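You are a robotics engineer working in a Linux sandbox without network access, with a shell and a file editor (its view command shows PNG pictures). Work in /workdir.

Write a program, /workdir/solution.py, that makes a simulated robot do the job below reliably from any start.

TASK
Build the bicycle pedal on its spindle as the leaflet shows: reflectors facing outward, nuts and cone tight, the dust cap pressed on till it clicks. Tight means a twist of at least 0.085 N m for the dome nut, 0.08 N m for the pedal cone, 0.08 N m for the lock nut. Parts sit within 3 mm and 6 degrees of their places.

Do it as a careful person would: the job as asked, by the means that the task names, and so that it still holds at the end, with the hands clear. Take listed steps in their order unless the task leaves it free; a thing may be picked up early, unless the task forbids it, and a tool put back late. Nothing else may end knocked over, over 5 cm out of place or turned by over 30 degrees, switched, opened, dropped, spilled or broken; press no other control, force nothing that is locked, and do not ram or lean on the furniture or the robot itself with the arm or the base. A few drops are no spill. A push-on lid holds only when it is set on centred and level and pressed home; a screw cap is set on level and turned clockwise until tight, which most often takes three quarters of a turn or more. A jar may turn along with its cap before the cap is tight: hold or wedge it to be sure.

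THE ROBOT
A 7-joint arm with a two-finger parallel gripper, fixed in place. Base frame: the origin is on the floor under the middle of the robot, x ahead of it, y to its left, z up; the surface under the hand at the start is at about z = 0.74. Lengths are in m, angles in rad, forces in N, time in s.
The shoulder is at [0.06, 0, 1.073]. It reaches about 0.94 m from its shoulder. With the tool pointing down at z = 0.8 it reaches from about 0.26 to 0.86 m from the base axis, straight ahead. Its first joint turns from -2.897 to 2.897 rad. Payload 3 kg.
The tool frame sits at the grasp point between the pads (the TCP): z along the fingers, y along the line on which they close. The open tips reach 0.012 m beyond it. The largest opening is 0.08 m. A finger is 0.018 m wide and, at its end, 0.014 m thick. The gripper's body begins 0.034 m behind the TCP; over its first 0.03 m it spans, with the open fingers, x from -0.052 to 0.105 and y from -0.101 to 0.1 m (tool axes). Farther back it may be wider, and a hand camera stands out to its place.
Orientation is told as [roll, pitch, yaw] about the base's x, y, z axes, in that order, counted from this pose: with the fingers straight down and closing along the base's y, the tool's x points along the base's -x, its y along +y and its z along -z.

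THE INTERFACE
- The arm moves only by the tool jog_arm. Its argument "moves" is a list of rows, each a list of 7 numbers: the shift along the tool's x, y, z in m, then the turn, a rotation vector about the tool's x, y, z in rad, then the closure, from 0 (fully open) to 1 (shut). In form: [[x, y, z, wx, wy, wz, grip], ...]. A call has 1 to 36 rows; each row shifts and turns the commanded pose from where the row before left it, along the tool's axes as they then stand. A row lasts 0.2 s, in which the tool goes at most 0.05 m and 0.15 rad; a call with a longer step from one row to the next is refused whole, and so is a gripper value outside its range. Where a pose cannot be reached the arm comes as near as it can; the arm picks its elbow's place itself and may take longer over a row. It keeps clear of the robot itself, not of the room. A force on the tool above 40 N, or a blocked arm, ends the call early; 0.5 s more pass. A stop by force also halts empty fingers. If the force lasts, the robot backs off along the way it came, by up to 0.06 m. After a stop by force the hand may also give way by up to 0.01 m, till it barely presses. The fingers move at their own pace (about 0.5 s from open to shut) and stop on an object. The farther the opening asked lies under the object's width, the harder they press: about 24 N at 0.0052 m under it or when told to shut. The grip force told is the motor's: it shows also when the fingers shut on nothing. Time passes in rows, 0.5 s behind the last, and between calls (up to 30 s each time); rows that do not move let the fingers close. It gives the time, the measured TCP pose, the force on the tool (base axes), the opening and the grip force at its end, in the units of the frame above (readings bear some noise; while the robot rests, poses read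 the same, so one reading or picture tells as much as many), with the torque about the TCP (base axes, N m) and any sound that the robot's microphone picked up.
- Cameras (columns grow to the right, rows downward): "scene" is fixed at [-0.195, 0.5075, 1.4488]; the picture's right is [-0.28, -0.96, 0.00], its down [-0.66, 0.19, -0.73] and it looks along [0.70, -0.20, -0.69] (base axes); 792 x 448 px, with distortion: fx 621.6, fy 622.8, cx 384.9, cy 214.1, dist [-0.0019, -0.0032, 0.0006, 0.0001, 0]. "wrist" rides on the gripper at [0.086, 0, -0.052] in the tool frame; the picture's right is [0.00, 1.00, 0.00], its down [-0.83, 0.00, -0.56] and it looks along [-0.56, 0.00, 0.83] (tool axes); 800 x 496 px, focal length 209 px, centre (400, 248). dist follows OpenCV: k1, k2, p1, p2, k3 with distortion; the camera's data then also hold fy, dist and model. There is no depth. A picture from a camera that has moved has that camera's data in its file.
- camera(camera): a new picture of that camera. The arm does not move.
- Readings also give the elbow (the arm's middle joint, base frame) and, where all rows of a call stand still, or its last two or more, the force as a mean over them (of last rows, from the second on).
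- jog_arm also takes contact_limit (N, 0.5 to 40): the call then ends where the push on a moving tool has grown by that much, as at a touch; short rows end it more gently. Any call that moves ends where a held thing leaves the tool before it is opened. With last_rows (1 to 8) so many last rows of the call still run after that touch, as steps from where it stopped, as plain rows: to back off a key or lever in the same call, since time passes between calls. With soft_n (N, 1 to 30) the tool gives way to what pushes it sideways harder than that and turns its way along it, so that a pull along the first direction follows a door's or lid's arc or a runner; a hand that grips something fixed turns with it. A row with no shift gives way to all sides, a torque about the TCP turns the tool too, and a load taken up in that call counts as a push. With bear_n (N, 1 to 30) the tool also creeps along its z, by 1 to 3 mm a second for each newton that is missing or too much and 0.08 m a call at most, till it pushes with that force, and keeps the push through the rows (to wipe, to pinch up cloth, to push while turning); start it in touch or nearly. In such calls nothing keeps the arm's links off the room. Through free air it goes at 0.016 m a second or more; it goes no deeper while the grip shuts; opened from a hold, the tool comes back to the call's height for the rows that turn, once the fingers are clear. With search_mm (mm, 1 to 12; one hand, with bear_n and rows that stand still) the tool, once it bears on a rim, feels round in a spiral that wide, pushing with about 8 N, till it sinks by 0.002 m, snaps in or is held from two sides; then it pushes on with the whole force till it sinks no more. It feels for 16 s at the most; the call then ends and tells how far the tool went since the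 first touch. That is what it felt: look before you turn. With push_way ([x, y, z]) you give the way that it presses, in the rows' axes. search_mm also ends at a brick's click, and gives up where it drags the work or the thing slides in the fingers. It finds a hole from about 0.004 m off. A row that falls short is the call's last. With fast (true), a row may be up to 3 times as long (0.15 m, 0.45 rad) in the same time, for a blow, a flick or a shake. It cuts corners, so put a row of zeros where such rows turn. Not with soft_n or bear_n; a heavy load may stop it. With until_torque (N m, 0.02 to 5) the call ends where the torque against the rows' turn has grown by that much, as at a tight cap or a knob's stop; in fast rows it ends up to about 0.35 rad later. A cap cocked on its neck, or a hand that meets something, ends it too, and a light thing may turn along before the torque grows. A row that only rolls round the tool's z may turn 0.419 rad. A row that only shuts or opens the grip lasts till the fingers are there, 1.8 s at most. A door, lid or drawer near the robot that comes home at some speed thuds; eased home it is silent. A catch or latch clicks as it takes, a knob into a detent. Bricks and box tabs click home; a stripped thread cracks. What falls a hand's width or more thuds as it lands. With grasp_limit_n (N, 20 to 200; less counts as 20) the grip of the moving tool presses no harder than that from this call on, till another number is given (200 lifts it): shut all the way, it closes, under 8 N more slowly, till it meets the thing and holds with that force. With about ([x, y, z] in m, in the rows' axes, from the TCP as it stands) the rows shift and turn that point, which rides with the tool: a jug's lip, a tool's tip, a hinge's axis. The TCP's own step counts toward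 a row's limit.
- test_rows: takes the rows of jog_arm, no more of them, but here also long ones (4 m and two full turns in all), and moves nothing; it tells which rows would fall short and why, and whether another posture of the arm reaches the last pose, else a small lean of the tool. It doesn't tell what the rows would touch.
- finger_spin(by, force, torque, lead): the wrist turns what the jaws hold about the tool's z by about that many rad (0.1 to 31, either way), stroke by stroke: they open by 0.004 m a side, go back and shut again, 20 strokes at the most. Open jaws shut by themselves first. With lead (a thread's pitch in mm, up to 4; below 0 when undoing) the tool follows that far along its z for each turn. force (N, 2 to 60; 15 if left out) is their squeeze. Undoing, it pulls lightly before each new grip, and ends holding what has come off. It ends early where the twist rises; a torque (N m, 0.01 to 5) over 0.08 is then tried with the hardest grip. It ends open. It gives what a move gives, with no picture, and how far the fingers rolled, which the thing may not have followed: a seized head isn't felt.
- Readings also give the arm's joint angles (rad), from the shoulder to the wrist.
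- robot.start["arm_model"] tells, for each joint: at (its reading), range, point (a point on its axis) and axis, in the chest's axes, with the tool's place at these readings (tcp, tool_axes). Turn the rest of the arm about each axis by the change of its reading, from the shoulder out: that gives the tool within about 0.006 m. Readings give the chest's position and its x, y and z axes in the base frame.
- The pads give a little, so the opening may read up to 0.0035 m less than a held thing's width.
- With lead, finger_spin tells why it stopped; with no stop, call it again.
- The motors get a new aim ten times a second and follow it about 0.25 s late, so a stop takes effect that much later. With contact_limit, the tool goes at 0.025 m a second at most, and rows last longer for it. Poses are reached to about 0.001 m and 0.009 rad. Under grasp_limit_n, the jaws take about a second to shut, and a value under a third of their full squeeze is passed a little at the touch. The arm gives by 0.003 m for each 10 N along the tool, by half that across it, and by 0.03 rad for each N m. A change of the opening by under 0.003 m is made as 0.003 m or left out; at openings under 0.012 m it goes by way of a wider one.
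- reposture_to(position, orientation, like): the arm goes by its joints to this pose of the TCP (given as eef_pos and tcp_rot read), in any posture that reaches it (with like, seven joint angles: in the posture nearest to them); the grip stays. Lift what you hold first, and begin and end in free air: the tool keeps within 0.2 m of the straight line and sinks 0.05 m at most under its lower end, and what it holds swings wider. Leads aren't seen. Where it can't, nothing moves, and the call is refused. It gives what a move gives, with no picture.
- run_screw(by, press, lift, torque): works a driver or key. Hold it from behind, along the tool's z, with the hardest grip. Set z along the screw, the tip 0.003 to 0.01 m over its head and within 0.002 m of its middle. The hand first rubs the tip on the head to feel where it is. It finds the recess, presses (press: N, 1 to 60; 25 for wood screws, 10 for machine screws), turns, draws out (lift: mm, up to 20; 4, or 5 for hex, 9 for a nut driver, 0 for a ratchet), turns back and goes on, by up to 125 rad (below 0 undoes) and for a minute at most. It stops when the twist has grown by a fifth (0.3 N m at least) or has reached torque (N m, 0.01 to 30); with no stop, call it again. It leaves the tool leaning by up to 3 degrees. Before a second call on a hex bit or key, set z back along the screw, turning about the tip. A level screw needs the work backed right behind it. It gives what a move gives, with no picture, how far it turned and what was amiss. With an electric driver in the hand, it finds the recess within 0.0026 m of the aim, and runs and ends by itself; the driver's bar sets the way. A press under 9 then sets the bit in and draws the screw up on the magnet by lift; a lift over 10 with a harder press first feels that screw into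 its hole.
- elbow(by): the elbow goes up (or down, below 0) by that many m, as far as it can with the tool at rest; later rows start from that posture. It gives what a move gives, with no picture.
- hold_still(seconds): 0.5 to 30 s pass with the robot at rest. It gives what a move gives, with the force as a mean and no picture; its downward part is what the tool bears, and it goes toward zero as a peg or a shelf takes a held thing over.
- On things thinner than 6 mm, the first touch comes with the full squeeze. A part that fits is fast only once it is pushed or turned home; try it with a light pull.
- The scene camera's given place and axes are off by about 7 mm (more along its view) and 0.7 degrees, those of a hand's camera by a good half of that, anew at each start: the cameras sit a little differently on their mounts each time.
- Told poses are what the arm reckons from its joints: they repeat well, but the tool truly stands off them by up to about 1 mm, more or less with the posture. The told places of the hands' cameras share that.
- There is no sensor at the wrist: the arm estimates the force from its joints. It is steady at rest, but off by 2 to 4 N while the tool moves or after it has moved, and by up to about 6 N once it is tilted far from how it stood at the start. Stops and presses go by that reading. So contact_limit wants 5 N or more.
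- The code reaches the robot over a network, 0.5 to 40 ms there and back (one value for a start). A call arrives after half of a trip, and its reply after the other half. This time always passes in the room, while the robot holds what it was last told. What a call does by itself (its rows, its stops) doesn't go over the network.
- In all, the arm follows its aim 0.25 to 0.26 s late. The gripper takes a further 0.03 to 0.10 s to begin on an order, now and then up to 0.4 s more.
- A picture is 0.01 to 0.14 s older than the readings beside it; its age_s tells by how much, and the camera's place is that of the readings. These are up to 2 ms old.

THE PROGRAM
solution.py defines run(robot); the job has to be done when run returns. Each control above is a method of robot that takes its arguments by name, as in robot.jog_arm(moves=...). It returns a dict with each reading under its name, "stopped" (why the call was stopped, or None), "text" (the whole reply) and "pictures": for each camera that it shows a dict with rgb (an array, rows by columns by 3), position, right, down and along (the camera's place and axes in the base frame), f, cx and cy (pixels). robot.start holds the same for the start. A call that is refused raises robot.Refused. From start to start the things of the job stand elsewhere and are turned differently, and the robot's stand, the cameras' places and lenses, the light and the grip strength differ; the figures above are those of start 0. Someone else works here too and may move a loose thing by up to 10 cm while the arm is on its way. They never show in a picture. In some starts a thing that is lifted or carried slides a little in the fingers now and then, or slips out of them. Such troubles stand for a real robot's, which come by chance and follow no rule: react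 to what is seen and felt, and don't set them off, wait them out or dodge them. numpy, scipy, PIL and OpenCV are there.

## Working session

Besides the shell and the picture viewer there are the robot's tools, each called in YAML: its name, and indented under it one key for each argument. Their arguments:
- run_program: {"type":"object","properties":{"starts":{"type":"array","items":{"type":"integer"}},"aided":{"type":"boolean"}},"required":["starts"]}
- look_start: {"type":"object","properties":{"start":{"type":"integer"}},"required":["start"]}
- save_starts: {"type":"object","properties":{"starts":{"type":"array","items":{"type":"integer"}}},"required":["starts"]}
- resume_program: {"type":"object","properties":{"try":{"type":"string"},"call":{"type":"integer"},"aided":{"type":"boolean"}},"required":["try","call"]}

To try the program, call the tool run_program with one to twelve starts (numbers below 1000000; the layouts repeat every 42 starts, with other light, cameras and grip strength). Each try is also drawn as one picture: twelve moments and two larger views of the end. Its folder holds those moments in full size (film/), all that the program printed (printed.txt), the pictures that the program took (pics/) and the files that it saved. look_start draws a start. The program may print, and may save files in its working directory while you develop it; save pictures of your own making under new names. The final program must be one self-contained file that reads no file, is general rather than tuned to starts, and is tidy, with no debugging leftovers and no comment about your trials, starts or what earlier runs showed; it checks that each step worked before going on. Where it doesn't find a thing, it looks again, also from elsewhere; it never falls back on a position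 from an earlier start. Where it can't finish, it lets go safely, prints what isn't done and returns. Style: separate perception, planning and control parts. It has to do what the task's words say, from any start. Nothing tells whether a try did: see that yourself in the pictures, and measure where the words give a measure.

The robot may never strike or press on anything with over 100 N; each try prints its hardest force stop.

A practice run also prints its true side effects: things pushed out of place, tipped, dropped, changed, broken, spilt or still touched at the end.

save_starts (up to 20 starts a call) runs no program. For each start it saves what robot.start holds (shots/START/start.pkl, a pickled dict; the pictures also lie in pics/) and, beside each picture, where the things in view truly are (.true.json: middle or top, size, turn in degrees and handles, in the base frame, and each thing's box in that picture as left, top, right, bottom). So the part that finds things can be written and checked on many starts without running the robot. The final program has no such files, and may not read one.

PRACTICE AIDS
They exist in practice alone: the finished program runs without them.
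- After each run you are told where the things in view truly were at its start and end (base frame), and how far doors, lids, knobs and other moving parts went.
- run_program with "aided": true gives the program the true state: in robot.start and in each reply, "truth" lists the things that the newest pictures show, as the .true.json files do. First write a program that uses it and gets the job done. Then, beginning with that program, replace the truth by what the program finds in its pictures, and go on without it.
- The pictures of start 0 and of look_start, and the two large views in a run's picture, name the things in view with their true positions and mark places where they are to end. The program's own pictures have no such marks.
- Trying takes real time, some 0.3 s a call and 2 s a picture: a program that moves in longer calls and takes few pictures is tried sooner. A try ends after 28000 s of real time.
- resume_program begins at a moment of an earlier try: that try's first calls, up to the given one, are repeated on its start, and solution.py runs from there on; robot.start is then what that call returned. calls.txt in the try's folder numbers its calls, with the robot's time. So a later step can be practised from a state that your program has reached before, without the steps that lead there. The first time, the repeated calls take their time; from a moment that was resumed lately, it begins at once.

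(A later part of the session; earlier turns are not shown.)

run_program:
  starts: [1057,1058,1059,1060,1061,1062,1063,1064,1065,1066,1067]
  aided: true

```text
start 1057: the program ran to its end; ended at 1520 s after 580 calls; force stops 0; side effects: none; picture: runs/050_start1057/film.png
truly, at the start (base frame, m): pedal ball race middle [0.484, 0.495, 0.762], turned -53.0 degrees; pedal ball race middle [0.53, 0.538, 0.762], turned -53.0 degrees; pedal frame middle [0.194, 0.662, 0.782], turned -73.0 degrees; rubber tread middle [0.324, 0.439, 0.774], turned -112.0 degrees; pedal reflector middle [0.458, 0.634, 0.779], turned 127.0 degrees; rubber tread middle [0.352, 0.649, 0.774], turned 134.0 degrees; pedal reflector middle [0.488, 0.594, 0.779], turned -53.0 degrees; end plate middle [0.427, 0.567, 0.764], turned -53.0 degrees; dome nut middle [0.346, 0.713, 0.747], turned 126.0 degrees; dome nut middle [0.4, 0.381, 0.747], turned -122.0 degrees; pedal cone middle [0.594, 0.493, 0.745], turned -42.0 degrees; lock nut middle [0.288, 0.464, 0.744], turned -7.0 degrees; dust cap middle [0.24, 0.809, 0.757], turned 179.0 degrees; pedal parts board middle [0.469, 0.561, 0.753], turned -53.0 degrees
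truly, at the end (base frame, m): pedal frame middle [0.288, 0.571, 0.821], turned -44.0 degrees; rubber tread middle [0.267, 0.591, 0.816], turned 137.0 degrees; rubber tread middle [0.31, 0.551, 0.816], turned -45.0 degrees; pedal reflector middle [0.26, 0.599, 0.819], turned 137.0 degrees; end plate middle [0.288, 0.571, 0.852], turned -44.0 degrees; dome nut middle [0.309, 0.552, 0.861], turned 148.0 degrees; dome nut middle [0.268, 0.59, 0.861], turned -83.0 degrees; dust cap middle [0.288, 0.571, 0.872], turned 106.0 degrees; pedal parts board middle [0.469, 0.561, 0.753], turned -53.0 degrees; pedal leaflet middle [0.536, 0.801, 0.873], turned -50.0 degrees
The pedal is built.

start 1058: the program ran to its end; ended at 1670 s after 652 calls; force stops 1, the hardest at 40 N; side effects: none; picture: runs/050_start1058/film.png
truly, at the start (base frame, m): pedal ball race middle [0.473, 0.367, 0.762], turned -53.0 degrees; pedal ball race middle [0.519, 0.41, 0.762], turned -53.0 degrees; pedal frame middle [0.216, 0.366, 0.782], turned 83.0 degrees; rubber tread middle [0.078, 0.571, 0.774], turned -62.0 degrees; pedal reflector middle [0.448, 0.506, 0.779], turned 127.0 degrees; rubber tread middle [0.289, 0.572, 0.774], turned -135.0 degrees; pedal reflector middle [0.477, 0.466, 0.779], turned -53.0 degrees; end plate middle [0.416, 0.439, 0.764], turned -53.0 degrees; dome nut middle [0.154, 0.66, 0.747], turned 131.0 degrees; dome nut middle [0.46, 0.289, 0.747], turned 20.0 degrees; pedal cone middle [0.313, 0.287, 0.745], turned -141.0 degrees; lock nut middle [0.374, 0.361, 0.744], turned 143.0 degrees; dust cap middle [0.175, 0.601, 0.757], turned -64.0 degrees
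truly, at the end (base frame, m): pedal frame middle [0.288, 0.501, 0.821], turned 137.0 degrees; rubber tread middle [0.31, 0.481, 0.816], turned -45.0 degrees; pedal reflector middle [0.316, 0.474, 0.819], turned -45.0 degrees; rubber tread middle [0.266, 0.521, 0.816], turned 136.0 degrees; end plate middle [0.288, 0.501, 0.852], turned -43.0 degrees; dome nut middle [0.309, 0.481, 0.861], turned 128.0 degrees; dome nut middle [0.268, 0.52, 0.861], turned 83.0 degrees; dust cap middle [0.288, 0.501, 0.872], turned -61.0 degrees; pedal parts board middle [0.458, 0.433, 0.753], turned -53.0 degrees; pedal leaflet middle [0.531, 0.661, 0.873], turned -40.0 degrees
Setback: the part has left the fingers.
The pedal is built.

start 1059: the program ran to its end; ended at 2638 s after 1376 calls; force stops 1, the hardest at 40 N; side effects: none; picture: runs/050_start1059/film.png
truly, at the start (base frame, m): pedal ball race middle [0.419, 0.43, 0.762], turned -59.0 degrees; pedal ball race middle [0.469, 0.469, 0.762], turned -59.0 degrees; pedal frame middle [-0.042, 0.724, 0.782], turned 36.0 degrees; rubber tread middle [0.158, 0.658, 0.774], turned 28.0 degrees; pedal reflector middle [0.407, 0.571, 0.779], turned 121.0 degrees; rubber tread middle [0.203, 0.688, 0.774], turned -16.0 degrees; pedal reflector middle [0.433, 0.528, 0.779], turned -59.0 degrees; end plate middle [0.369, 0.508, 0.764], turned -59.0 degrees; dome nut middle [0.272, 0.735, 0.747], turned 139.0 degrees; dome nut middle [0.043, 0.597, 0.747], turned 92.0 degrees; pedal cone middle [0.266, 0.378, 0.745], turned 26.0 degrees; lock nut middle [0.369, 0.357, 0.744], turned 41.0 degrees; dust cap middle [0.173, 0.43, 0.757], turned 112.0 degrees; bell dome middle [0.706, 0.182, 0.754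], turned -45.0 degrees
truly, at the end (base frame, m): pedal ball race middle [0.419, 0.43, 0.762], turned -59.0 degrees; pedal frame middle [0.253, 0.606, 0.821], turned -45.0 degrees; rubber tread middle [0.232, 0.627, 0.816], turned 137.0 degrees; pedal reflector middle [0.281, 0.579, 0.819], turned -47.0 degrees; rubber tread middle [0.273, 0.586, 0.816], turned -47.0 degrees; pedal reflector middle [0.225, 0.633, 0.819], turned 137.0 degrees; end plate middle [0.253, 0.606, 0.852], turned -45.0 degrees; dome nut middle [0.273, 0.587, 0.861], turned -155.0 degrees; dome nut middle [0.233, 0.626, 0.861], turned 87.0 degrees; pedal cone middle [0.266, 0.378, 0.745], turned 26.0 degrees; lock nut middle [0.369, 0.357, 0.744], turned 41.0 degrees; dust cap middle [0.173, 0.43, 0.757], turned 112.0 degrees; pedal parts board middle [0.411, 0.497, 0.753], turned -59.0 degrees
Setback: the ball race is not where it was.
Setback: the end plate is not where it was.
Setback: the hand does not come down to the part.
Setback: the pictures of the ball race do not agree.
Setback: the jaws closed to 0.0 mm on the ball race.
Setback: the reflector is not where it was.
Setback: the reflector is not where it was.
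Setback: the ball race is not where it was.
Setback: the hand does not come down to the part.
Setback: the hand does not come down to the part.
Setback: the hand does not come down to the part.
Setback: the hand does not come down to the part.
Setback: the hand does not come down to the part.
Setback: the jaws closed to 0.0 mm on the ball race.
Setback: the hand does not come down to the part.
Setback: the jaws closed to 22.8 mm on the ball race.
Setback: the jaws closed to 0.0 mm on the ball race.
Stopped: there were too many setbacks.
Not done: the upper ball race is not fitted; the cone is not fitted; the lock nut is not fitted; the dust cap is not fitted.

start 1060: the program ran to its end; ended at 1466 s after 579 calls; force stops 0; side effects: none; picture: runs/050_start1060/film.png
truly, at the start (base frame, m): pedal ball race middle [0.715, -0.057, 0.762], turned -90.0 degrees; pedal ball race middle [0.778, -0.05, 0.762], turned -90.0 degrees; pedal frame middle [0.692, 0.437, 0.782], turned -6.0 degrees; rubber tread middle [0.824, 0.42, 0.774], turned -87.0 degrees; pedal reflector middle [0.778, 0.07, 0.779], turned 90.0 degrees; rubber tread middle [0.611, 0.278, 0.774], turned -135.0 degrees; pedal reflector middle [0.778, 0.02, 0.779], turned -90.0 degrees; end plate middle [0.713, 0.035, 0.764], turned -90.0 degrees; dome nut middle [0.554, 0.092, 0.747], turned -49.0 degrees; dome nut middle [0.613, 0.043, 0.747], turned 164.0 degrees; pedal cone middle [0.618, 0.136, 0.745], turned -59.0 degrees; lock nut middle [0.533, 0.291, 0.744], turned -21.0 degrees; dust cap middle [0.765, 0.204, 0.757], turned -96.0 degrees; pedal parts board middle [0.743, 0.005, 0.753], turned -90.0 degrees
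truly, at the end (base frame, m): pedal frame middle [0.708, 0.2, 0.821], turned 89.0 degrees; rubber tread middle [0.709, 0.229, 0.816], turned 89.0 degrees; rubber tread middle [0.707, 0.171, 0.816], turned -92.0 degrees; pedal reflector middle [0.71, 0.239, 0.819], turned 89.0 degrees; end plate middle [0.708, 0.199, 0.852], turned -92.0 degrees; dome nut middle [0.709, 0.228, 0.861], turned -11.0 degrees; dome nut middle [0.707, 0.172, 0.861], turned -144.0 degrees; dust cap middle [0.708, 0.2, 0.872], turned 22.0 degrees; pedal leaflet middle [0.922, 0.142, 0.873], turned -89.0 degrees; pedal parts board middle [0.743, 0.005, 0.753], turned -90.0 degrees
The pedal is built.

start 1061: the program ran to its end; ended at 1549 s after 615 calls; force stops 0; side effects: none; picture: runs/050_start1061/film.png
truly, at the start (base frame, m): pedal ball race middle [0.589, 0.402, 0.762], turned -44.0 degrees; pedal ball race middle [0.628, 0.453, 0.762], turned -44.0 degrees; pedal frame middle [0.361, 0.518, 0.782], turned -44.0 degrees; rubber tread middle [0.201, 0.695, 0.774], turned -26.0 degrees; pedal reflector middle [0.542, 0.536, 0.779], turned 136.0 degrees; rubber tread middle [0.502, 0.59, 0.774], turned 161.0 degrees; pedal reflector middle [0.578, 0.501, 0.779], turned -44.0 degrees; end plate middle [0.522, 0.465, 0.764], turned -44.0 degrees; dome nut middle [0.297, 0.784, 0.747], turned -35.0 degrees; dome nut middle [0.455, 0.55, 0.747], turned -132.0 degrees; pedal cone middle [0.334, 0.733, 0.745], turned 49.0 degrees; lock nut middle [0.426, 0.76, 0.744], turned 118.0 degrees; dust cap middle [0.262, 0.492, 0.757], turned 134.0 degrees; pedal parts board middle [0.564, 0.466, 0.753], turned -44.0 degrees
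truly, at the end (base frame, m): pedal frame middle [0.395, 0.606, 0.821], turned -44.0 degrees; rubber tread middle [0.373, 0.626, 0.816], turned 138.0 degrees; pedal reflector middle [0.366, 0.632, 0.819], turned 138.0 degrees; rubber tread middle [0.416, 0.586, 0.816], turned -41.0 degrees; end plate middle [0.394, 0.606, 0.852], turned -43.0 degrees; dome nut middle [0.415, 0.587, 0.861], turned -88.0 degrees; dome nut middle [0.375, 0.626, 0.861], turned -180.0 degrees; dust cap middle [0.395, 0.606, 0.872], turned 121.0 degrees; pedal leaflet middle [0.626, 0.752, 0.873], turned -45.0 degrees; pedal parts board middle [0.564, 0.466, 0.753], turned -44.0 degrees
The pedal is built.

start 1062: the program ran to its end; ended at 1521 s after 585 calls; force stops 0; side effects: none; picture: runs/050_start1062/film.png
truly, at the start (base frame, m): pedal ball race middle [0.5, 0.35, 0.762], turned -47.0 degrees; pedal ball race middle [0.541, 0.398, 0.762], turned -47.0 degrees; pedal frame middle [0.074, 0.712, 0.782], turned 58.0 degrees; rubber tread middle [0.182, 0.56, 0.774], turned -170.0 degrees; pedal reflector middle [0.46, 0.486, 0.779], turned 133.0 degrees; rubber tread middle [0.116, 0.658, 0.774], turned -91.0 degrees; pedal reflector middle [0.494, 0.45, 0.779], turned -47.0 degrees; end plate middle [0.436, 0.416, 0.764], turned -47.0 degrees; dome nut middle [0.215, 0.379, 0.747], turned -95.0 degrees; dome nut middle [0.369, 0.343, 0.747], turned -1.0 degrees; pedal cone middle [0.3, 0.446, 0.745], turned 166.0 degrees; lock nut middle [0.257, 0.458, 0.744], turned 99.0 degrees; dust cap middle [0.247, 0.587, 0.757], turned 57.0 degrees; pedal parts board middle [0.478, 0.415, 0.753], turned -47.0 degrees
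truly, at the end (base frame, m): pedal frame middle [0.324, 0.536, 0.821], turned 134.0 degrees; rubber tread middle [0.304, 0.557, 0.816], turned 136.0 degrees; rubber tread middle [0.344, 0.514, 0.816], turned -47.0 degrees; pedal reflector middle [0.297, 0.564, 0.819], turned 136.0 degrees; end plate middle [0.323, 0.536, 0.852], turned -46.0 degrees; dome nut middle [0.304, 0.556, 0.861], turned -67.0 degrees; dome nut middle [0.343, 0.516, 0.861], turned 35.0 degrees; dust cap middle [0.324, 0.536, 0.872], turned 70.0 degrees; pedal parts board middle [0.478, 0.415, 0.753], turned -47.0 degrees; pedal leaflet middle [0.474, 0.777, 0.873], turned -26.0 degrees
The pedal is built.

start 1063: the program ran to its end; ended at 494 s after 275 calls; force stops 0; side effects: pedal tread1 on the floor; picture: runs/050_start1063/film.png
truly, at the start (base frame, m): pedal ball race middle [0.595, 0.387, 0.762], turned -46.0 degrees; pedal ball race middle [0.635, 0.436, 0.762], turned -46.0 degrees; pedal frame middle [0.407, 0.717, 0.782], turned 112.0 degrees; rubber tread middle [0.202, 0.679, 0.774], turned -20.0 degrees; pedal reflector middle [0.551, 0.522, 0.779], turned 134.0 degrees; rubber tread middle [0.407, 0.482, 0.774], turned -87.0 degrees; pedal reflector middle [0.586, 0.486, 0.779], turned -46.0 degrees; end plate middle [0.529, 0.452, 0.764], turned -46.0 degrees; dome nut middle [0.615, 0.54, 0.747], turned -172.0 degrees; dome nut middle [0.378, 0.589, 0.747], turned -3.0 degrees; pedal cone middle [0.53, 0.339, 0.745], turned -57.0 degrees; lock nut middle [0.452, 0.429, 0.744], turned 49.0 degrees; dust cap middle [0.278, 0.785, 0.757], turned 147.0 degrees
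truly, at the end (base frame, m): pedal ball race middle [0.635, 0.436, 0.762], turned -46.0 degrees; pedal frame middle [0.465, 0.607, 0.821], turned 135.0 degrees; rubber tread middle [0.202, 0.679, 0.774], turned -20.0 degrees; pedal reflector middle [0.551, 0.522, 0.779], turned 134.0 degrees; pedal reflector middle [0.586, 0.486, 0.779], turned -46.0 degrees; end plate middle [0.529, 0.452, 0.764], turned -46.0 degrees; dome nut middle [0.615, 0.54, 0.747], turned -172.0 degrees; dome nut middle [0.378, 0.589, 0.747], turned -3.0 degrees; pedal cone middle [0.53, 0.339, 0.745], turned -57.0 degrees; lock nut middle [0.452, 0.429, 0.744], turned 49.0 degrees; dust cap middle [0.304, 0.539, 0.757], turned 30.0 degrees; pedal parts board middle [0.571, 0.451, 0.753], turned -46.0 degrees; pedal leaflet middle [0.643, 0.859, 0.873], turned -56.0 degrees
Setback: the part has left the fingers.
Setback: the part has left the fingers.
Stopped: the tread is nowhere to be seen.
Not done: the tread is not fitted; the tread is not fitted; the reflector is not fitted; the reflector is not fitted; the end plate is not fitted; the dome nut is not fitted; the dome nut is not fitted; the upper ball race is not fitted; the cone is not fitted; the lock nut is not fitted; the dust cap is not fitted.

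start 1064: the program ran to its end; ended at 1602 s after 630 calls; force stops 0; side effects: none; picture: runs/050_start1064/film.png
truly, at the start (base frame, m): pedal ball race middle [0.52, 0.353, 0.762], turned -47.0 degrees; pedal ball race middle [0.562, 0.401, 0.762], turned -47.0 degrees; pedal frame middle [0.11, 0.585, 0.782], turned 10.0 degrees; rubber tread middle [0.385, 0.63, 0.774], turned 130.0 degrees; pedal reflector middle [0.479, 0.488, 0.779], turned 133.0 degrees; rubber tread middle [0.236, 0.456, 0.774], turned -84.0 degrees; pedal reflector middle [0.514, 0.452, 0.779], turned -47.0 degrees; end plate middle [0.456, 0.418, 0.764], turned -47.0 degrees; dome nut middle [0.444, 0.538, 0.747], turned -80.0 degrees; dome nut middle [0.253, 0.545, 0.747], turned 53.0 degrees; pedal cone middle [0.478, 0.276, 0.745], turned -61.0 degrees; lock nut middle [0.406, 0.348, 0.744], turned 9.0 degrees; dust cap middle [0.486, 0.592, 0.757], turned -119.0 degrees; pawl middle [0.043, 0.793, 0.757], turned -45.0 degrees
truly, at the end (base frame, m): pedal frame middle [0.36, 0.571, 0.821], turned -46.0 degrees; rubber tread middle [0.379, 0.549, 0.816], turned -47.0 degrees; rubber tread middle [0.34, 0.592, 0.816], turned 135.0 degrees; pedal reflector middle [0.386, 0.542, 0.819], turned -47.0 degrees; end plate middle [0.36, 0.57, 0.852], turned -46.0 degrees; dome nut middle [0.379, 0.551, 0.861], turned -54.0 degrees; dome nut middle [0.34, 0.591, 0.861], turned 141.0 degrees; dust cap middle [0.36, 0.571, 0.872], turned -75.0 degrees; pedal parts board middle [0.498, 0.417, 0.753], turned -47.0 degrees; pedal leaflet middle [0.625, 0.781, 0.873], turned -51.0 degrees
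The pedal is built.

start 1065: the program ran to its end; ended at 1483 s after 582 calls; force stops 0; side effects: none; picture: runs/050_start1065/film.png
truly, at the start (base frame, m): pedal ball race middle [0.358, -0.565, 0.762], turned -131.0 degrees; pedal ball race middle [0.41, -0.601, 0.762], turned -131.0 degrees; pedal frame middle [0.71, -0.362, 0.782], turned -157.0 degrees; rubber tread middle [0.633, -0.549, 0.774], turned -155.0 degrees; pedal reflector middle [0.489, -0.511, 0.779], turned 49.0 degrees; rubber tread middle [0.629, -0.208, 0.774], turned -112.0 degrees; pedal reflector middle [0.457, -0.548, 0.779], turned -131.0 degrees; end plate middle [0.418, -0.494, 0.764], turned -131.0 degrees; dome nut middle [0.653, -0.429, 0.747], turned -80.0 degrees; dome nut middle [0.631, -0.347, 0.747], turned 9.0 degrees; pedal cone middle [0.284, -0.45, 0.745], turned -22.0 degrees; lock nut middle [0.555, -0.454, 0.744], turned -26.0 degrees; dust cap middle [0.557, -0.294, 0.757], turned -5.0 degrees
truly, at the end (base frame, m): pedal frame middle [0.536, -0.395, 0.821], turned -135.0 degrees; rubber tread middle [0.515, -0.415, 0.816], turned -136.0 degrees; pedal reflector middle [0.564, -0.367, 0.819], turned 45.0 degrees; rubber tread middle [0.557, -0.373, 0.816], turned 45.0 degrees; end plate middle [0.536, -0.394, 0.852], turned -135.0 degrees; dome nut middle [0.516, -0.414, 0.861], turned -31.0 degrees; dome nut middle [0.556, -0.375, 0.861], turned 17.0 degrees; dust cap middle [0.536, -0.395, 0.872], turned -39.0 degrees; pedal parts board middle [0.42, -0.537, 0.753], turned -131.0 degrees; pedal leaflet middle [0.856, -0.543, 0.873], turned -130.0 degrees
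Setback: the part has left the fingers.
The pedal is built.

start 1066: the program ran to its end; ended at 1501 s after 605 calls; force stops 0; side effects: none; picture: runs/050_start1066/film.png
truly, at the start (base frame, m): pedal ball race middle [0.467, 0.507, 0.762], turned -37.0 degrees; pedal ball race middle [0.499, 0.561, 0.762], turned -37.0 degrees; pedal frame middle [0.153, 0.674, 0.782], turned 174.0 degrees; rubber tread middle [0.345, 0.822, 0.774], turned 121.0 degrees; pedal reflector middle [0.404, 0.633, 0.779], turned 143.0 degrees; rubber tread middle [0.065, 0.749, 0.774], turned -118.0 degrees; pedal reflector middle [0.444, 0.603, 0.779], turned -37.0 degrees; end plate middle [0.392, 0.56, 0.764], turned -37.0 degrees; dome nut middle [0.278, 0.395, 0.747], turned 95.0 degrees; dome nut middle [0.511, 0.673, 0.747], turned 115.0 degrees; pedal cone middle [0.302, 0.438, 0.745], turned 22.0 degrees; lock nut middle [0.264, 0.603, 0.744], turned -168.0 degrees; dust cap middle [0.233, 0.542, 0.757], turned -18.0 degrees
truly, at the end (base frame, m): pedal frame middle [0.288, 0.642, 0.821], turned 136.0 degrees; rubber tread middle [0.266, 0.663, 0.816], turned 137.0 degrees; rubber tread middle [0.308, 0.622, 0.816], turned -46.0 degrees; pedal reflector middle [0.259, 0.669, 0.819], turned 137.0 degrees; end plate middle [0.288, 0.643, 0.852], turned -45.0 degrees; dome nut middle [0.268, 0.662, 0.861], turned 130.0 degrees; dome nut middle [0.308, 0.623, 0.861], turned -118.0 degrees; dust cap middle [0.288, 0.642, 0.872], turned 14.0 degrees; pedal parts board middle [0.435, 0.566, 0.753], turned -37.0 degrees; pedal leaflet middle [0.542, 0.865, 0.873], turned -47.0 degrees
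Setback: the tread is not where it was.
The pedal is built.

start 1067: the program ran to its end; ended at 1482 s after 572 calls; force stops 0; side effects: none; picture: runs/050_start1067/film.png
truly, at the start (base frame, m): pedal ball race middle [0.548, 0.303, 0.762], turned -65.0 degrees; pedal ball race middle [0.602, 0.336, 0.762], turned -65.0 degrees; pedal frame middle [0.334, 0.613, 0.782], turned -91.0 degrees; rubber tread middle [0.448, 0.287, 0.774], turned 30.0 degrees; pedal reflector middle [0.552, 0.445, 0.779], turned 115.0 degrees; rubber tread middle [0.337, 0.393, 0.774], turned 3.0 degrees; pedal reflector middle [0.573, 0.4, 0.779], turned -65.0 degrees; end plate middle [0.508, 0.386, 0.764], turned -65.0 degrees; dome nut middle [0.52, 0.219, 0.747], turned 15.0 degrees; dome nut middle [0.693, 0.446, 0.747], turned -121.0 degrees; pedal cone middle [0.269, 0.402, 0.745], turned -174.0 degrees; lock nut middle [0.373, 0.32, 0.744], turned 75.0 degrees; dust cap middle [0.199, 0.586, 0.757], turned 3.0 degrees; pawl middle [0.079, 0.687, 0.757], turned -45.0 degrees; hub ball race middle [0.11, 0.718, 0.762], turned -45.0 degrees
truly, at the end (base frame, m): pedal frame middle [0.395, 0.465, 0.821], turned -46.0 degrees; rubber tread middle [0.375, 0.486, 0.816], turned 135.0 degrees; pedal reflector middle [0.423, 0.438, 0.819], turned -47.0 degrees; rubber tread middle [0.416, 0.445, 0.816], turned -47.0 degrees; end plate middle [0.395, 0.465, 0.852], turned -45.0 degrees; dome nut middle [0.376, 0.485, 0.861], turned 86.0 degrees; dome nut middle [0.415, 0.445, 0.861], turned -65.0 degrees; dust cap middle [0.395, 0.465, 0.872], turned -25.0 degrees; pedal parts board middle [0.547, 0.371, 0.753], turned -65.0 degrees;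 pedal leaflet middle [0.511, 0.74, 0.873], turned -36.0 degrees
The pedal is built.
```

```bash
cd /workdir; grep "^#" runs/050_start1059/log.txt | grep -v "edges\|flat \|line \|elbow" | cut -c1-150 | head -75
```

```text
# stand (253.21 606.80 740.00 yaw 134.9 tilt 0.0 0.0) cal 0.69 [ 0.6  1.2 -1.4]
# others (-67.07 1235.35 740.00 yaw -45.1 tilt 0.0 -0.0)
# tray (451.28 486.95 739.99 yaw 121.2 tilt 0.0 -0.0) leaflet (367.75 756.38 740.00 yaw -36.0 tilt 0.0 -0.0)
# found dome nut (272.03 735.32 740.00 yaw -0.0 tilt -0.0 -0.0) 1.62
# found lock nut (368.20 357.19 739.98 yaw -18.3 tilt 0.0 -0.0) 1.59
# found dome nut (42.68 597.09 740.00 yaw 0.0 tilt -0.0 -0.0) 1.56
# found cone (265.90 378.76 740.00 yaw -0.0 tilt 0.0 -0.0) 1.44
# found tread (202.35 688.04 739.99 yaw -15.4 tilt 0.0 -0.0) 1.40
# found frame (-41.57 724.15 739.99 yaw 36.1 tilt 0.0 -0.0) 1.38
# found tread (156.58 657.32 739.98 yaw 27.6 tilt 0.0 -0.0) 1.38
# found dust cap (172.60 429.93 740.00 yaw -0.0 tilt -0.0 -0.0) 1.32
# STEP lower ball race
#  confirm ball race (355.57 525.04 759.99 yaw 121.2 tilt 0.0 -0.0) moved 3.3 0.30
# SETBACK the ball race is not where it was [353. 526. 850.]
#  tray (451.28 486.95 739.99 yaw 121.2 tilt 0.0 -0.0) ball race True 0.30
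#   lead ball race 0 0 [466. 474. 768.] tilt 0 0.42 0.46 True
#   lead ball race 1 0 [463. 472. 775.] tilt 90 0.25 0.37 True
#   lead ball race 0 0.12 [475. 467. 763.] tilt 47 0.79 0.00 True
#   lead ball race 1 0.12 [472. 467. 764.] tilt 109 0.60 0.00 True
#   lead ball race 0 0.12 [419. 433. 773.] tilt 61 0.27 0.51 True
#  SIGHTING ball race [352. 526. 740.] (465.64 473.99 765.99 yaw -0.0 tilt 0.0 -0.0) 0.88
#  tray (451.28 486.95 739.99 yaw 121.2 tilt 0.0 -0.0) ball race True 0.34
#   lead ball race 0 0 [472. 467. 768.] tilt 0 0.54 0.45 True
#   lead ball race 1 0 [471. 466. 775.] tilt 90 0.34 0.41 True
#   lead ball race 1 0 [419. 429. 775.] tilt 90 0.14 0.46 True
#   lead ball race 0 0 [420. 429. 768.] tilt 0 0.13 0.00 True
#   lead ball race 0 0.12 [470. 469. 764.] tilt 8 0.78 0.00 True
#   lead ball race 1 0.12 [472. 470. 765.] tilt 104 0.68 0.56 True
#   lead ball race 1 0.12 [423. 432. 765.] tilt 87 0.13 0.00 False
#  SIGHTING ball race [466. 474. 740.] (469.85 467.83 764.50 yaw -31.6 tilt 39.0 39.7) 1.11
#  accept ball race (469.85 467.83 764.50 yaw -31.6 tilt 39.0 39.7) 1.11
#  MAKE ROOM end plate -2.4748787203332796
#  confirm end plate (447.42 489.09 761.99 yaw 119.7 tilt 0.0 -0.0) moved 4.4 0.27
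# SETBACK the end plate is not where it was [451. 486. 850.]
#  confirm ball race (468.03 469.05 764.62 yaw -27.0 tilt 32.2 46.7) moved 2.2 0.63
#  confirm ball race (466.18 470.31 764.55 yaw -27.6 tilt 33.0 46.1) moved 2.2 0.55
# SETBACK the hand does not come down to the part [472. 476. 785.]
#  confirm ball race (464.80 464.92 758.79 yaw -57.6 tilt 48.4 30.7) moved 8.0 0.55
#  confirm ball race (463.40 465.58 758.79 yaw -66.8 tilt 52.7 22.5) moved 1.5 0.55
#  confirm ball race (467.30 467.89 758.79 yaw -78.4 tilt 56.1 11.5) moved 4.5 0.54
#  confirm ball race (464.69 467.48 758.79 yaw -94.0 tilt 57.2 -4.0) moved 2.6 0.51
# SETBACK the pictures of the ball race do not agree [470. 468. 850.]
#  confirm ball race (468.94 470.42 758.79 yaw -92.7 tilt 57.2 -2.7) moved 5.2 0.62
#  confirm ball race (464.16 468.74 758.79 yaw -75.2 tilt 55.4 14.6) moved 5.1 0.60
#  confirm ball race (461.59 467.87 758.79 yaw -77.1 tilt 55.9 12.8) moved 2.7 0.56
#  confirm ball race (463.11 468.65 758.79 yaw -89.8 tilt 57.3 0.2) moved 1.7 0.56
#  confirm ball race (462.22 468.00 758.79 yaw -92.3 tilt 57.3 -2.3) moved 1.1 0.53
#   at rest: off [-2.   0.1] change [ 0.48  0.18 -0.  ] [0. 0. 0.] 0.47
#  took ball race gap 17.3 lean -0 twist 129 hold (1.55 0.17 -3.85 yaw 89.7 tilt -57.3 0.4)
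#  put down ball race (301.19 430.52 748.72 yaw 120.5 tilt -49.3 -29.1) lean 0
#  confirm ball race (298.29 426.27 749.30 yaw 116.5 tilt -51.3 -25.5) moved 5.1 0.50
#  confirm ball race (298.37 426.13 749.30 yaw 117.0 tilt -51.1 -26.0) moved 0.2 0.44
# SETBACK the jaws closed to 0.0 mm on the ball race [291. 422. 756.]
#  tray (451.28 486.95 739.99 yaw 121.2 tilt 0.0 -0.0) end plate True 0.25
#  neighbour dust cap moved 0.2 0.69
#  neighbour cone moved 0.3 0.81
#  neighbour lock nut moved 0.2 0.76
#   lead ball race 0 0 [310. 443. 742.] tilt 0 0.79 0.67 True
#   lead ball race 1 0 [313. 442. 749.] tilt 90 0.44 0.48 True
#   lead ball race 1 0 [421. 427. 775.] tilt 90 0.23 0.00 True
#   lead ball race 0 0 [417. 428. 768.] tilt 0 0.21 0.00 True
#   lead ball race 0 0.12 [310. 444. 742.] tilt 0 0.82 0.70 True
#   lead ball race 1 0.12 [310. 443. 742.] tilt 82 0.64 0.55 False
#   lead ball race 1 0.12 [422. 432. 762.] tilt 103 0.24 0.00 False
#   lead ball race 0 0.12 [423. 433. 758.] tilt 72 0.23 0.00 False
#  SIGHTING ball race [298. 426. 740.] (310.00 443.46 740.00 yaw 0.0 tilt -0.0 0.0) 1.46
#  accept ball race (310.00 443.46 740.00 yaw 0.0 tilt -0.0 0.0) 1.46
#  confirm ball race (309.50 443.31 740.00 yaw -0.0 tilt 0.0 0.0) moved 0.5 0.79
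#  confirm ball race (309.64 443.18 740.00 yaw -0.0 tilt 0.0 0.0) moved 0.2 0.81
#   at rest: off [-0.7 -0.5] change [ 0.34 -0.    0.  ] [0. 0. 0.] 0.81
#  took ball race gap 17.5 lean 0 twist -16 hold (0.33 -0.01 -12.97 yaw -45.1 tilt -0.2 0.2)
#   in flight: change [-0.02  0.03 -0.02] [-0.  0. -0.] 0.76 0.75 <- 0.75
#   lowered to [ 0.35 -0.1  82.66] [0.6 0.3 1.2] True
#   lowered to [ 0.25 -0.1  82.46] [ 0.5 -1.5  2.3] True
#   in flight: change [-0.02  0.02 -0.22] [-0.  0. -0.] 0.74 0.66 <- 0.60
```

```bash
cd /workdir; cat src/b_fitting.py
```

```text
# ======================================================================================
# Perception
# ======================================================================================

class View:
    """A picture with its camera. For the hand camera, also the tool's pose and the jaws' opening."""

    def __init__(self, picture, mount=None, gap=None, clarity=1.0):
        self.image = np.ascontiguousarray(picture["rgb"], np.uint8)
        self.clarity = clarity      # how well its edges show, counted against those of a sharp camera
        self.focal = np.array([picture["f"], picture.get("fy", picture["f"])])
        self.centre = np.array([picture["cx"], picture["cy"]]) - 0.5
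        axes = np.array([picture["right"], picture["down"], picture["along"]]).T
        self.camera = make_pose(axes, 1000 * np.asarray(picture["position"]))
        self.hand = []
        if mount is not None:
            self.tool = self.camera @ inv(CAMERA_MOUNT)
            self.camera = self.tool @ mount
            self.hand = [(hand_shape(round(gap)), self.tool)]

    @property
    def eye(self):
        return self.camera[:3, 3]

    def project(self, points):
        local = (points - self.eye) @ self.camera[:3, :3]
        return local[..., :2] / local[..., 2:].clip(min=1e-3) * self.focal + self.centre

    def frames(self, pixels, border=3):
        return ((pixels >= border) & (pixels < np.array(self.image.shape[1::-1]) - 1 - border)).all(-1)

    def blocked(self, points, things):
        hidden = np.zeros(len(points), bool)
        for shape, pose in [*self.hand, *things]:
            back = inv(pose)
            hidden |= shape.hides(carry(back, points), carry(back, self.eye), grow=0.5)
        return hidden

    def silhouettes(self, things):
        """The picture's mask of the hand and the things."""
        mask = np.zeros(self.image.shape[:2], np.uint8)
        for shape, pose in [*self.hand, *things]:
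            for points in shape.wireframes:
                points = carry(pose, points)
                points = points[(points - self.eye) @ self.camera[:3, 2] > 2]
                if len(points) > 2:
                    cv2.fillConvexPoly(mask, cv2.convexHull(self.project(points).round().astype(np.int32)), 1)
        return cv2.dilate(mask, np.ones((5, 5)))

    def model_edges(self, shape, pose, things=()):
        """The edge points of a shape that this view can show, their pixels and the edges' normals there."""
        eye = carry(inv(pose), self.eye)
        local, tangents = shape.edges(eye)
        points = carry(pose, local)
        pixels = self.project(points)
        along = self.project(carry(pose, local + 0.1 * tangents)) - pixels
        normals = along[:, ::-1] * [1, -1] / norm(along, axis=1, keepdims=True).clip(min=1e-9)
        shown = self.frames(pixels) & ~shape.hides(local, eye) & ~self.blocked(points, things)
        return points[shown], pixels[shown], normals[shown]

    def nearest_edges(self, pixels, normals, reach):
        """How far along each normal the picture has an edge, and how distinct that is (0 to 1)."""
        steps = np.arange(-reach - 2, reach + 2.01, 0.25)
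        sideways = normals[:, ::-1] * [-1, 1]
        profile = 0
        for offset in (-0.8, 0, 0.8):
            places = (pixels + offset * sideways)[:, None] + steps[:, None] * normals[:, None]
            profile += cv2.remap(self.image, places.astype(np.float32), None, cv2.INTER_CUBIC,
                                 borderMode=cv2.BORDER_REPLICATE) / np.float32(3)
        slope = 4 * norm(gaussian_filter1d(profile, 2.0, axis=1, order=1), axis=2)
        before, middle, after, steps = slope[:, :-2], slope[:, 1:-1], slope[:, 2:], steps[1:-1]
        peaks = (middle >= before) & (middle > after) & (middle > 3) & (abs(steps) <= reach)
        merit = peaks * np.sqrt(middle) * np.exp(-0.72 * (steps / reach) ** 2)
        best = np.arange(len(pixels)), merit.argmax(1)
        a, b, c = before[best], middle[best], after[best]
        offsets = steps[best[1]] + 0.125 * (a - c) / np.minimum(a - 2 * b + c, -1e-6)
        return offsets.clip(-reach, reach), peaks[best] * b ** 2 / (b ** 2 + 100)


def nudged(pose, step):
    """The pose shifted along, and turned about, the base's axes at its own origin."""
    return shift(*(pose[:3, 3] + step[:3])) @ turn(*step[3:]) @ shift(*-pose[:3, 3]) @ pose


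def edge_equations(view, shape, pose, things, reach):
    """Edge misses in pixels, their weights, and their derivatives by the shape's and the camera's pose."""
    points, pixels, normals = view.model_edges(shape, pose, things)
    if len(points) == 0:
        return np.zeros(0), np.zeros(0), np.zeros((0, 12))
    misses, weights = view.nearest_edges(pixels, normals, reach)
    local = carry(inv(view.camera), points)
    across = normals * view.focal / local[:, 2:]
    by_local = np.c_[across, -(across * local[:, :2]).sum(1) / local[:, 2]]
    by_point = by_local @ view.camera[:3, :3].T
    return misses, weights, np.c_[by_point, np.cross(points - pose[:3, 3], by_point),
                                  -by_local, -np.cross(local, by_local)]


def robust_step(misses, weights, slopes, reach, sigma, so_far):
    """The parameter step that best explains the edge misses, held back by a prior of the given spread."""
    step = np.zeros(len(sigma))
    for _ in range(5):
        trust = weights / (1 + ((misses - slopes @ step) / (reach / 4)) ** 2) / (reach / 2) ** 2
        normal = (slopes.T * trust) @ slopes + np.diag(sigma ** -2.0)
        step = np.linalg.solve(normal, (slopes.T * trust) @ misses - so_far / sigma ** 2)
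    return step


ON_TABLE = np.array([20, 20, 0.02, 1e-5, 1e-5, 0.5])
ROUND_ABOUT = np.c_[np.r_[polygon(2, 6), polygon(4, 12)], np.zeros(18)]
FINE, COARSE = (2.5, 2, 1.5, 1.5), (6, 5, 4, 3, 2.5, 2, 1.5, 1.5)


def fit_pose(shape, guess, views, sigma=ON_TABLE, reaches=FINE, things=(), axes=np.eye(3), pivot=np.eye(4)):
    """Pulls a shape's edges onto those of the pictures.

    sigma is the guess's spread along axes, and about axes through the shape's own point pivot.
    """
    basis = np.kron(np.eye(2), axes)
    total = np.zeros(6)
    for reach in (*reaches, None):
        pose = nudged(guess @ pivot, basis @ total) @ inv(pivot)
        if reach is None:
            return pose
        misses, weights, slopes = map(np.concatenate, zip(*(edge_equations(v, shape, pose, things, reach)
                                                            for v in views)))
        slopes[:, 3:6] -= np.cross((pose @ pivot - pose)[:3, 3], slopes[:, :3])
        total += robust_step(misses, weights, slopes[:, :6] @ basis, reach, np.asarray(sigma, float), total)


def agreement(shape, pose, views, things=()):
    """The share of a shape's edges that the pictures show where they should be (0 to 1)."""
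    misses, weights, _ = map(np.concatenate, zip(*(edge_equations(v, shape, pose, things, 1.5) for v in views)))
    return np.sum(np.sqrt(weights) * np.exp(-(misses / 0.8) ** 2)) / max(len(misses), 25) / views[0].clarity


def best_of(results):
    return max(results, key=lambda result: result[-1], default=(None, 0.0))


def best_fit(shape, guesses, views, sigma, things=(), restarts=(), bonus=lambda pose: 0, **how):
    """The pose that agrees best, a bonus counted in, and its agreement.

    A fit may catch on a neighbouring edge, so the best ones are begun anew, shifted by each of the restarts.
    """
    def fitted(guess, reaches):
        pose = fit_pose(shape, guess, views, sigma, reaches, things, **how)
        return pose, agreement(shape, pose, views, things) + bonus(pose)

    def leaders(count):
        return [pose for pose, _ in sorted(results, key=lambda result: -result[1])[:count]]

    results = [fitted(guess, reaches) for guess in guesses for reaches in ((5, 3.5, 2.5), (2.5, 2))]
    results += [fitted(shift(*restart) @ pose, (2.5, 2)) for pose in leaders(2) for restart in restarts]
    pose, merit = best_of(fitted(pose, FINE) for pose in leaders(4))
    return pose, merit - bonus(pose)


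def fit_mount(stand, mount, views, reaches, swing):
    """Pulls the stand's pose and the hand camera's mount onto the views; returns both, and their agreement."""
    sigma = np.array([20, 20, 0.02, 1e-5, 1e-5, 0.5, 10, 10, 10, swing, swing, swing])
    total = np.zeros(12)
    for reach in (*reaches, None):
        pose, true_mount = nudged(stand, total[:6]), mount @ shift(*total[6:9]) @ turn(*total[9:])
        for view in views:
            view.camera = view.tool @ true_mount
        if reach is None:
            return pose, true_mount, agreement(STAND, pose, views)
        misses, weights, slopes = map(np.concatenate, zip(*(edge_equations(v, STAND, pose, (), reach)
                                                            for v in views)))
        total += robust_step(misses, weights, slopes, reach, sigma, total)


def calibrate(stand, near, far):
    """Finds the stand's pose and the hand camera's true mount together, from views round the stand and from afar."""
    guesses = [CAMERA_MOUNT @ shift(x, y, z) for x in (-4, 0, 4) for y in (-4, 0, 4) for z in (-7, 0, 7)]
    rough = sorted((fit_mount(stand, mount, near, (5, 4, 3, 2.5), 3e-4) for mount in guesses), key=lambda r: -r[2])
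    stand, mount, _ = best_of(fit_mount(*result[:2], near, (3, 2.5, 2, 1.5), 0.002) for result in rough[:4])
    return fit_mount(stand, mount, near + far, (2.5, 2, 2, 1.5, 1.5, 1.5), 0.01)
```

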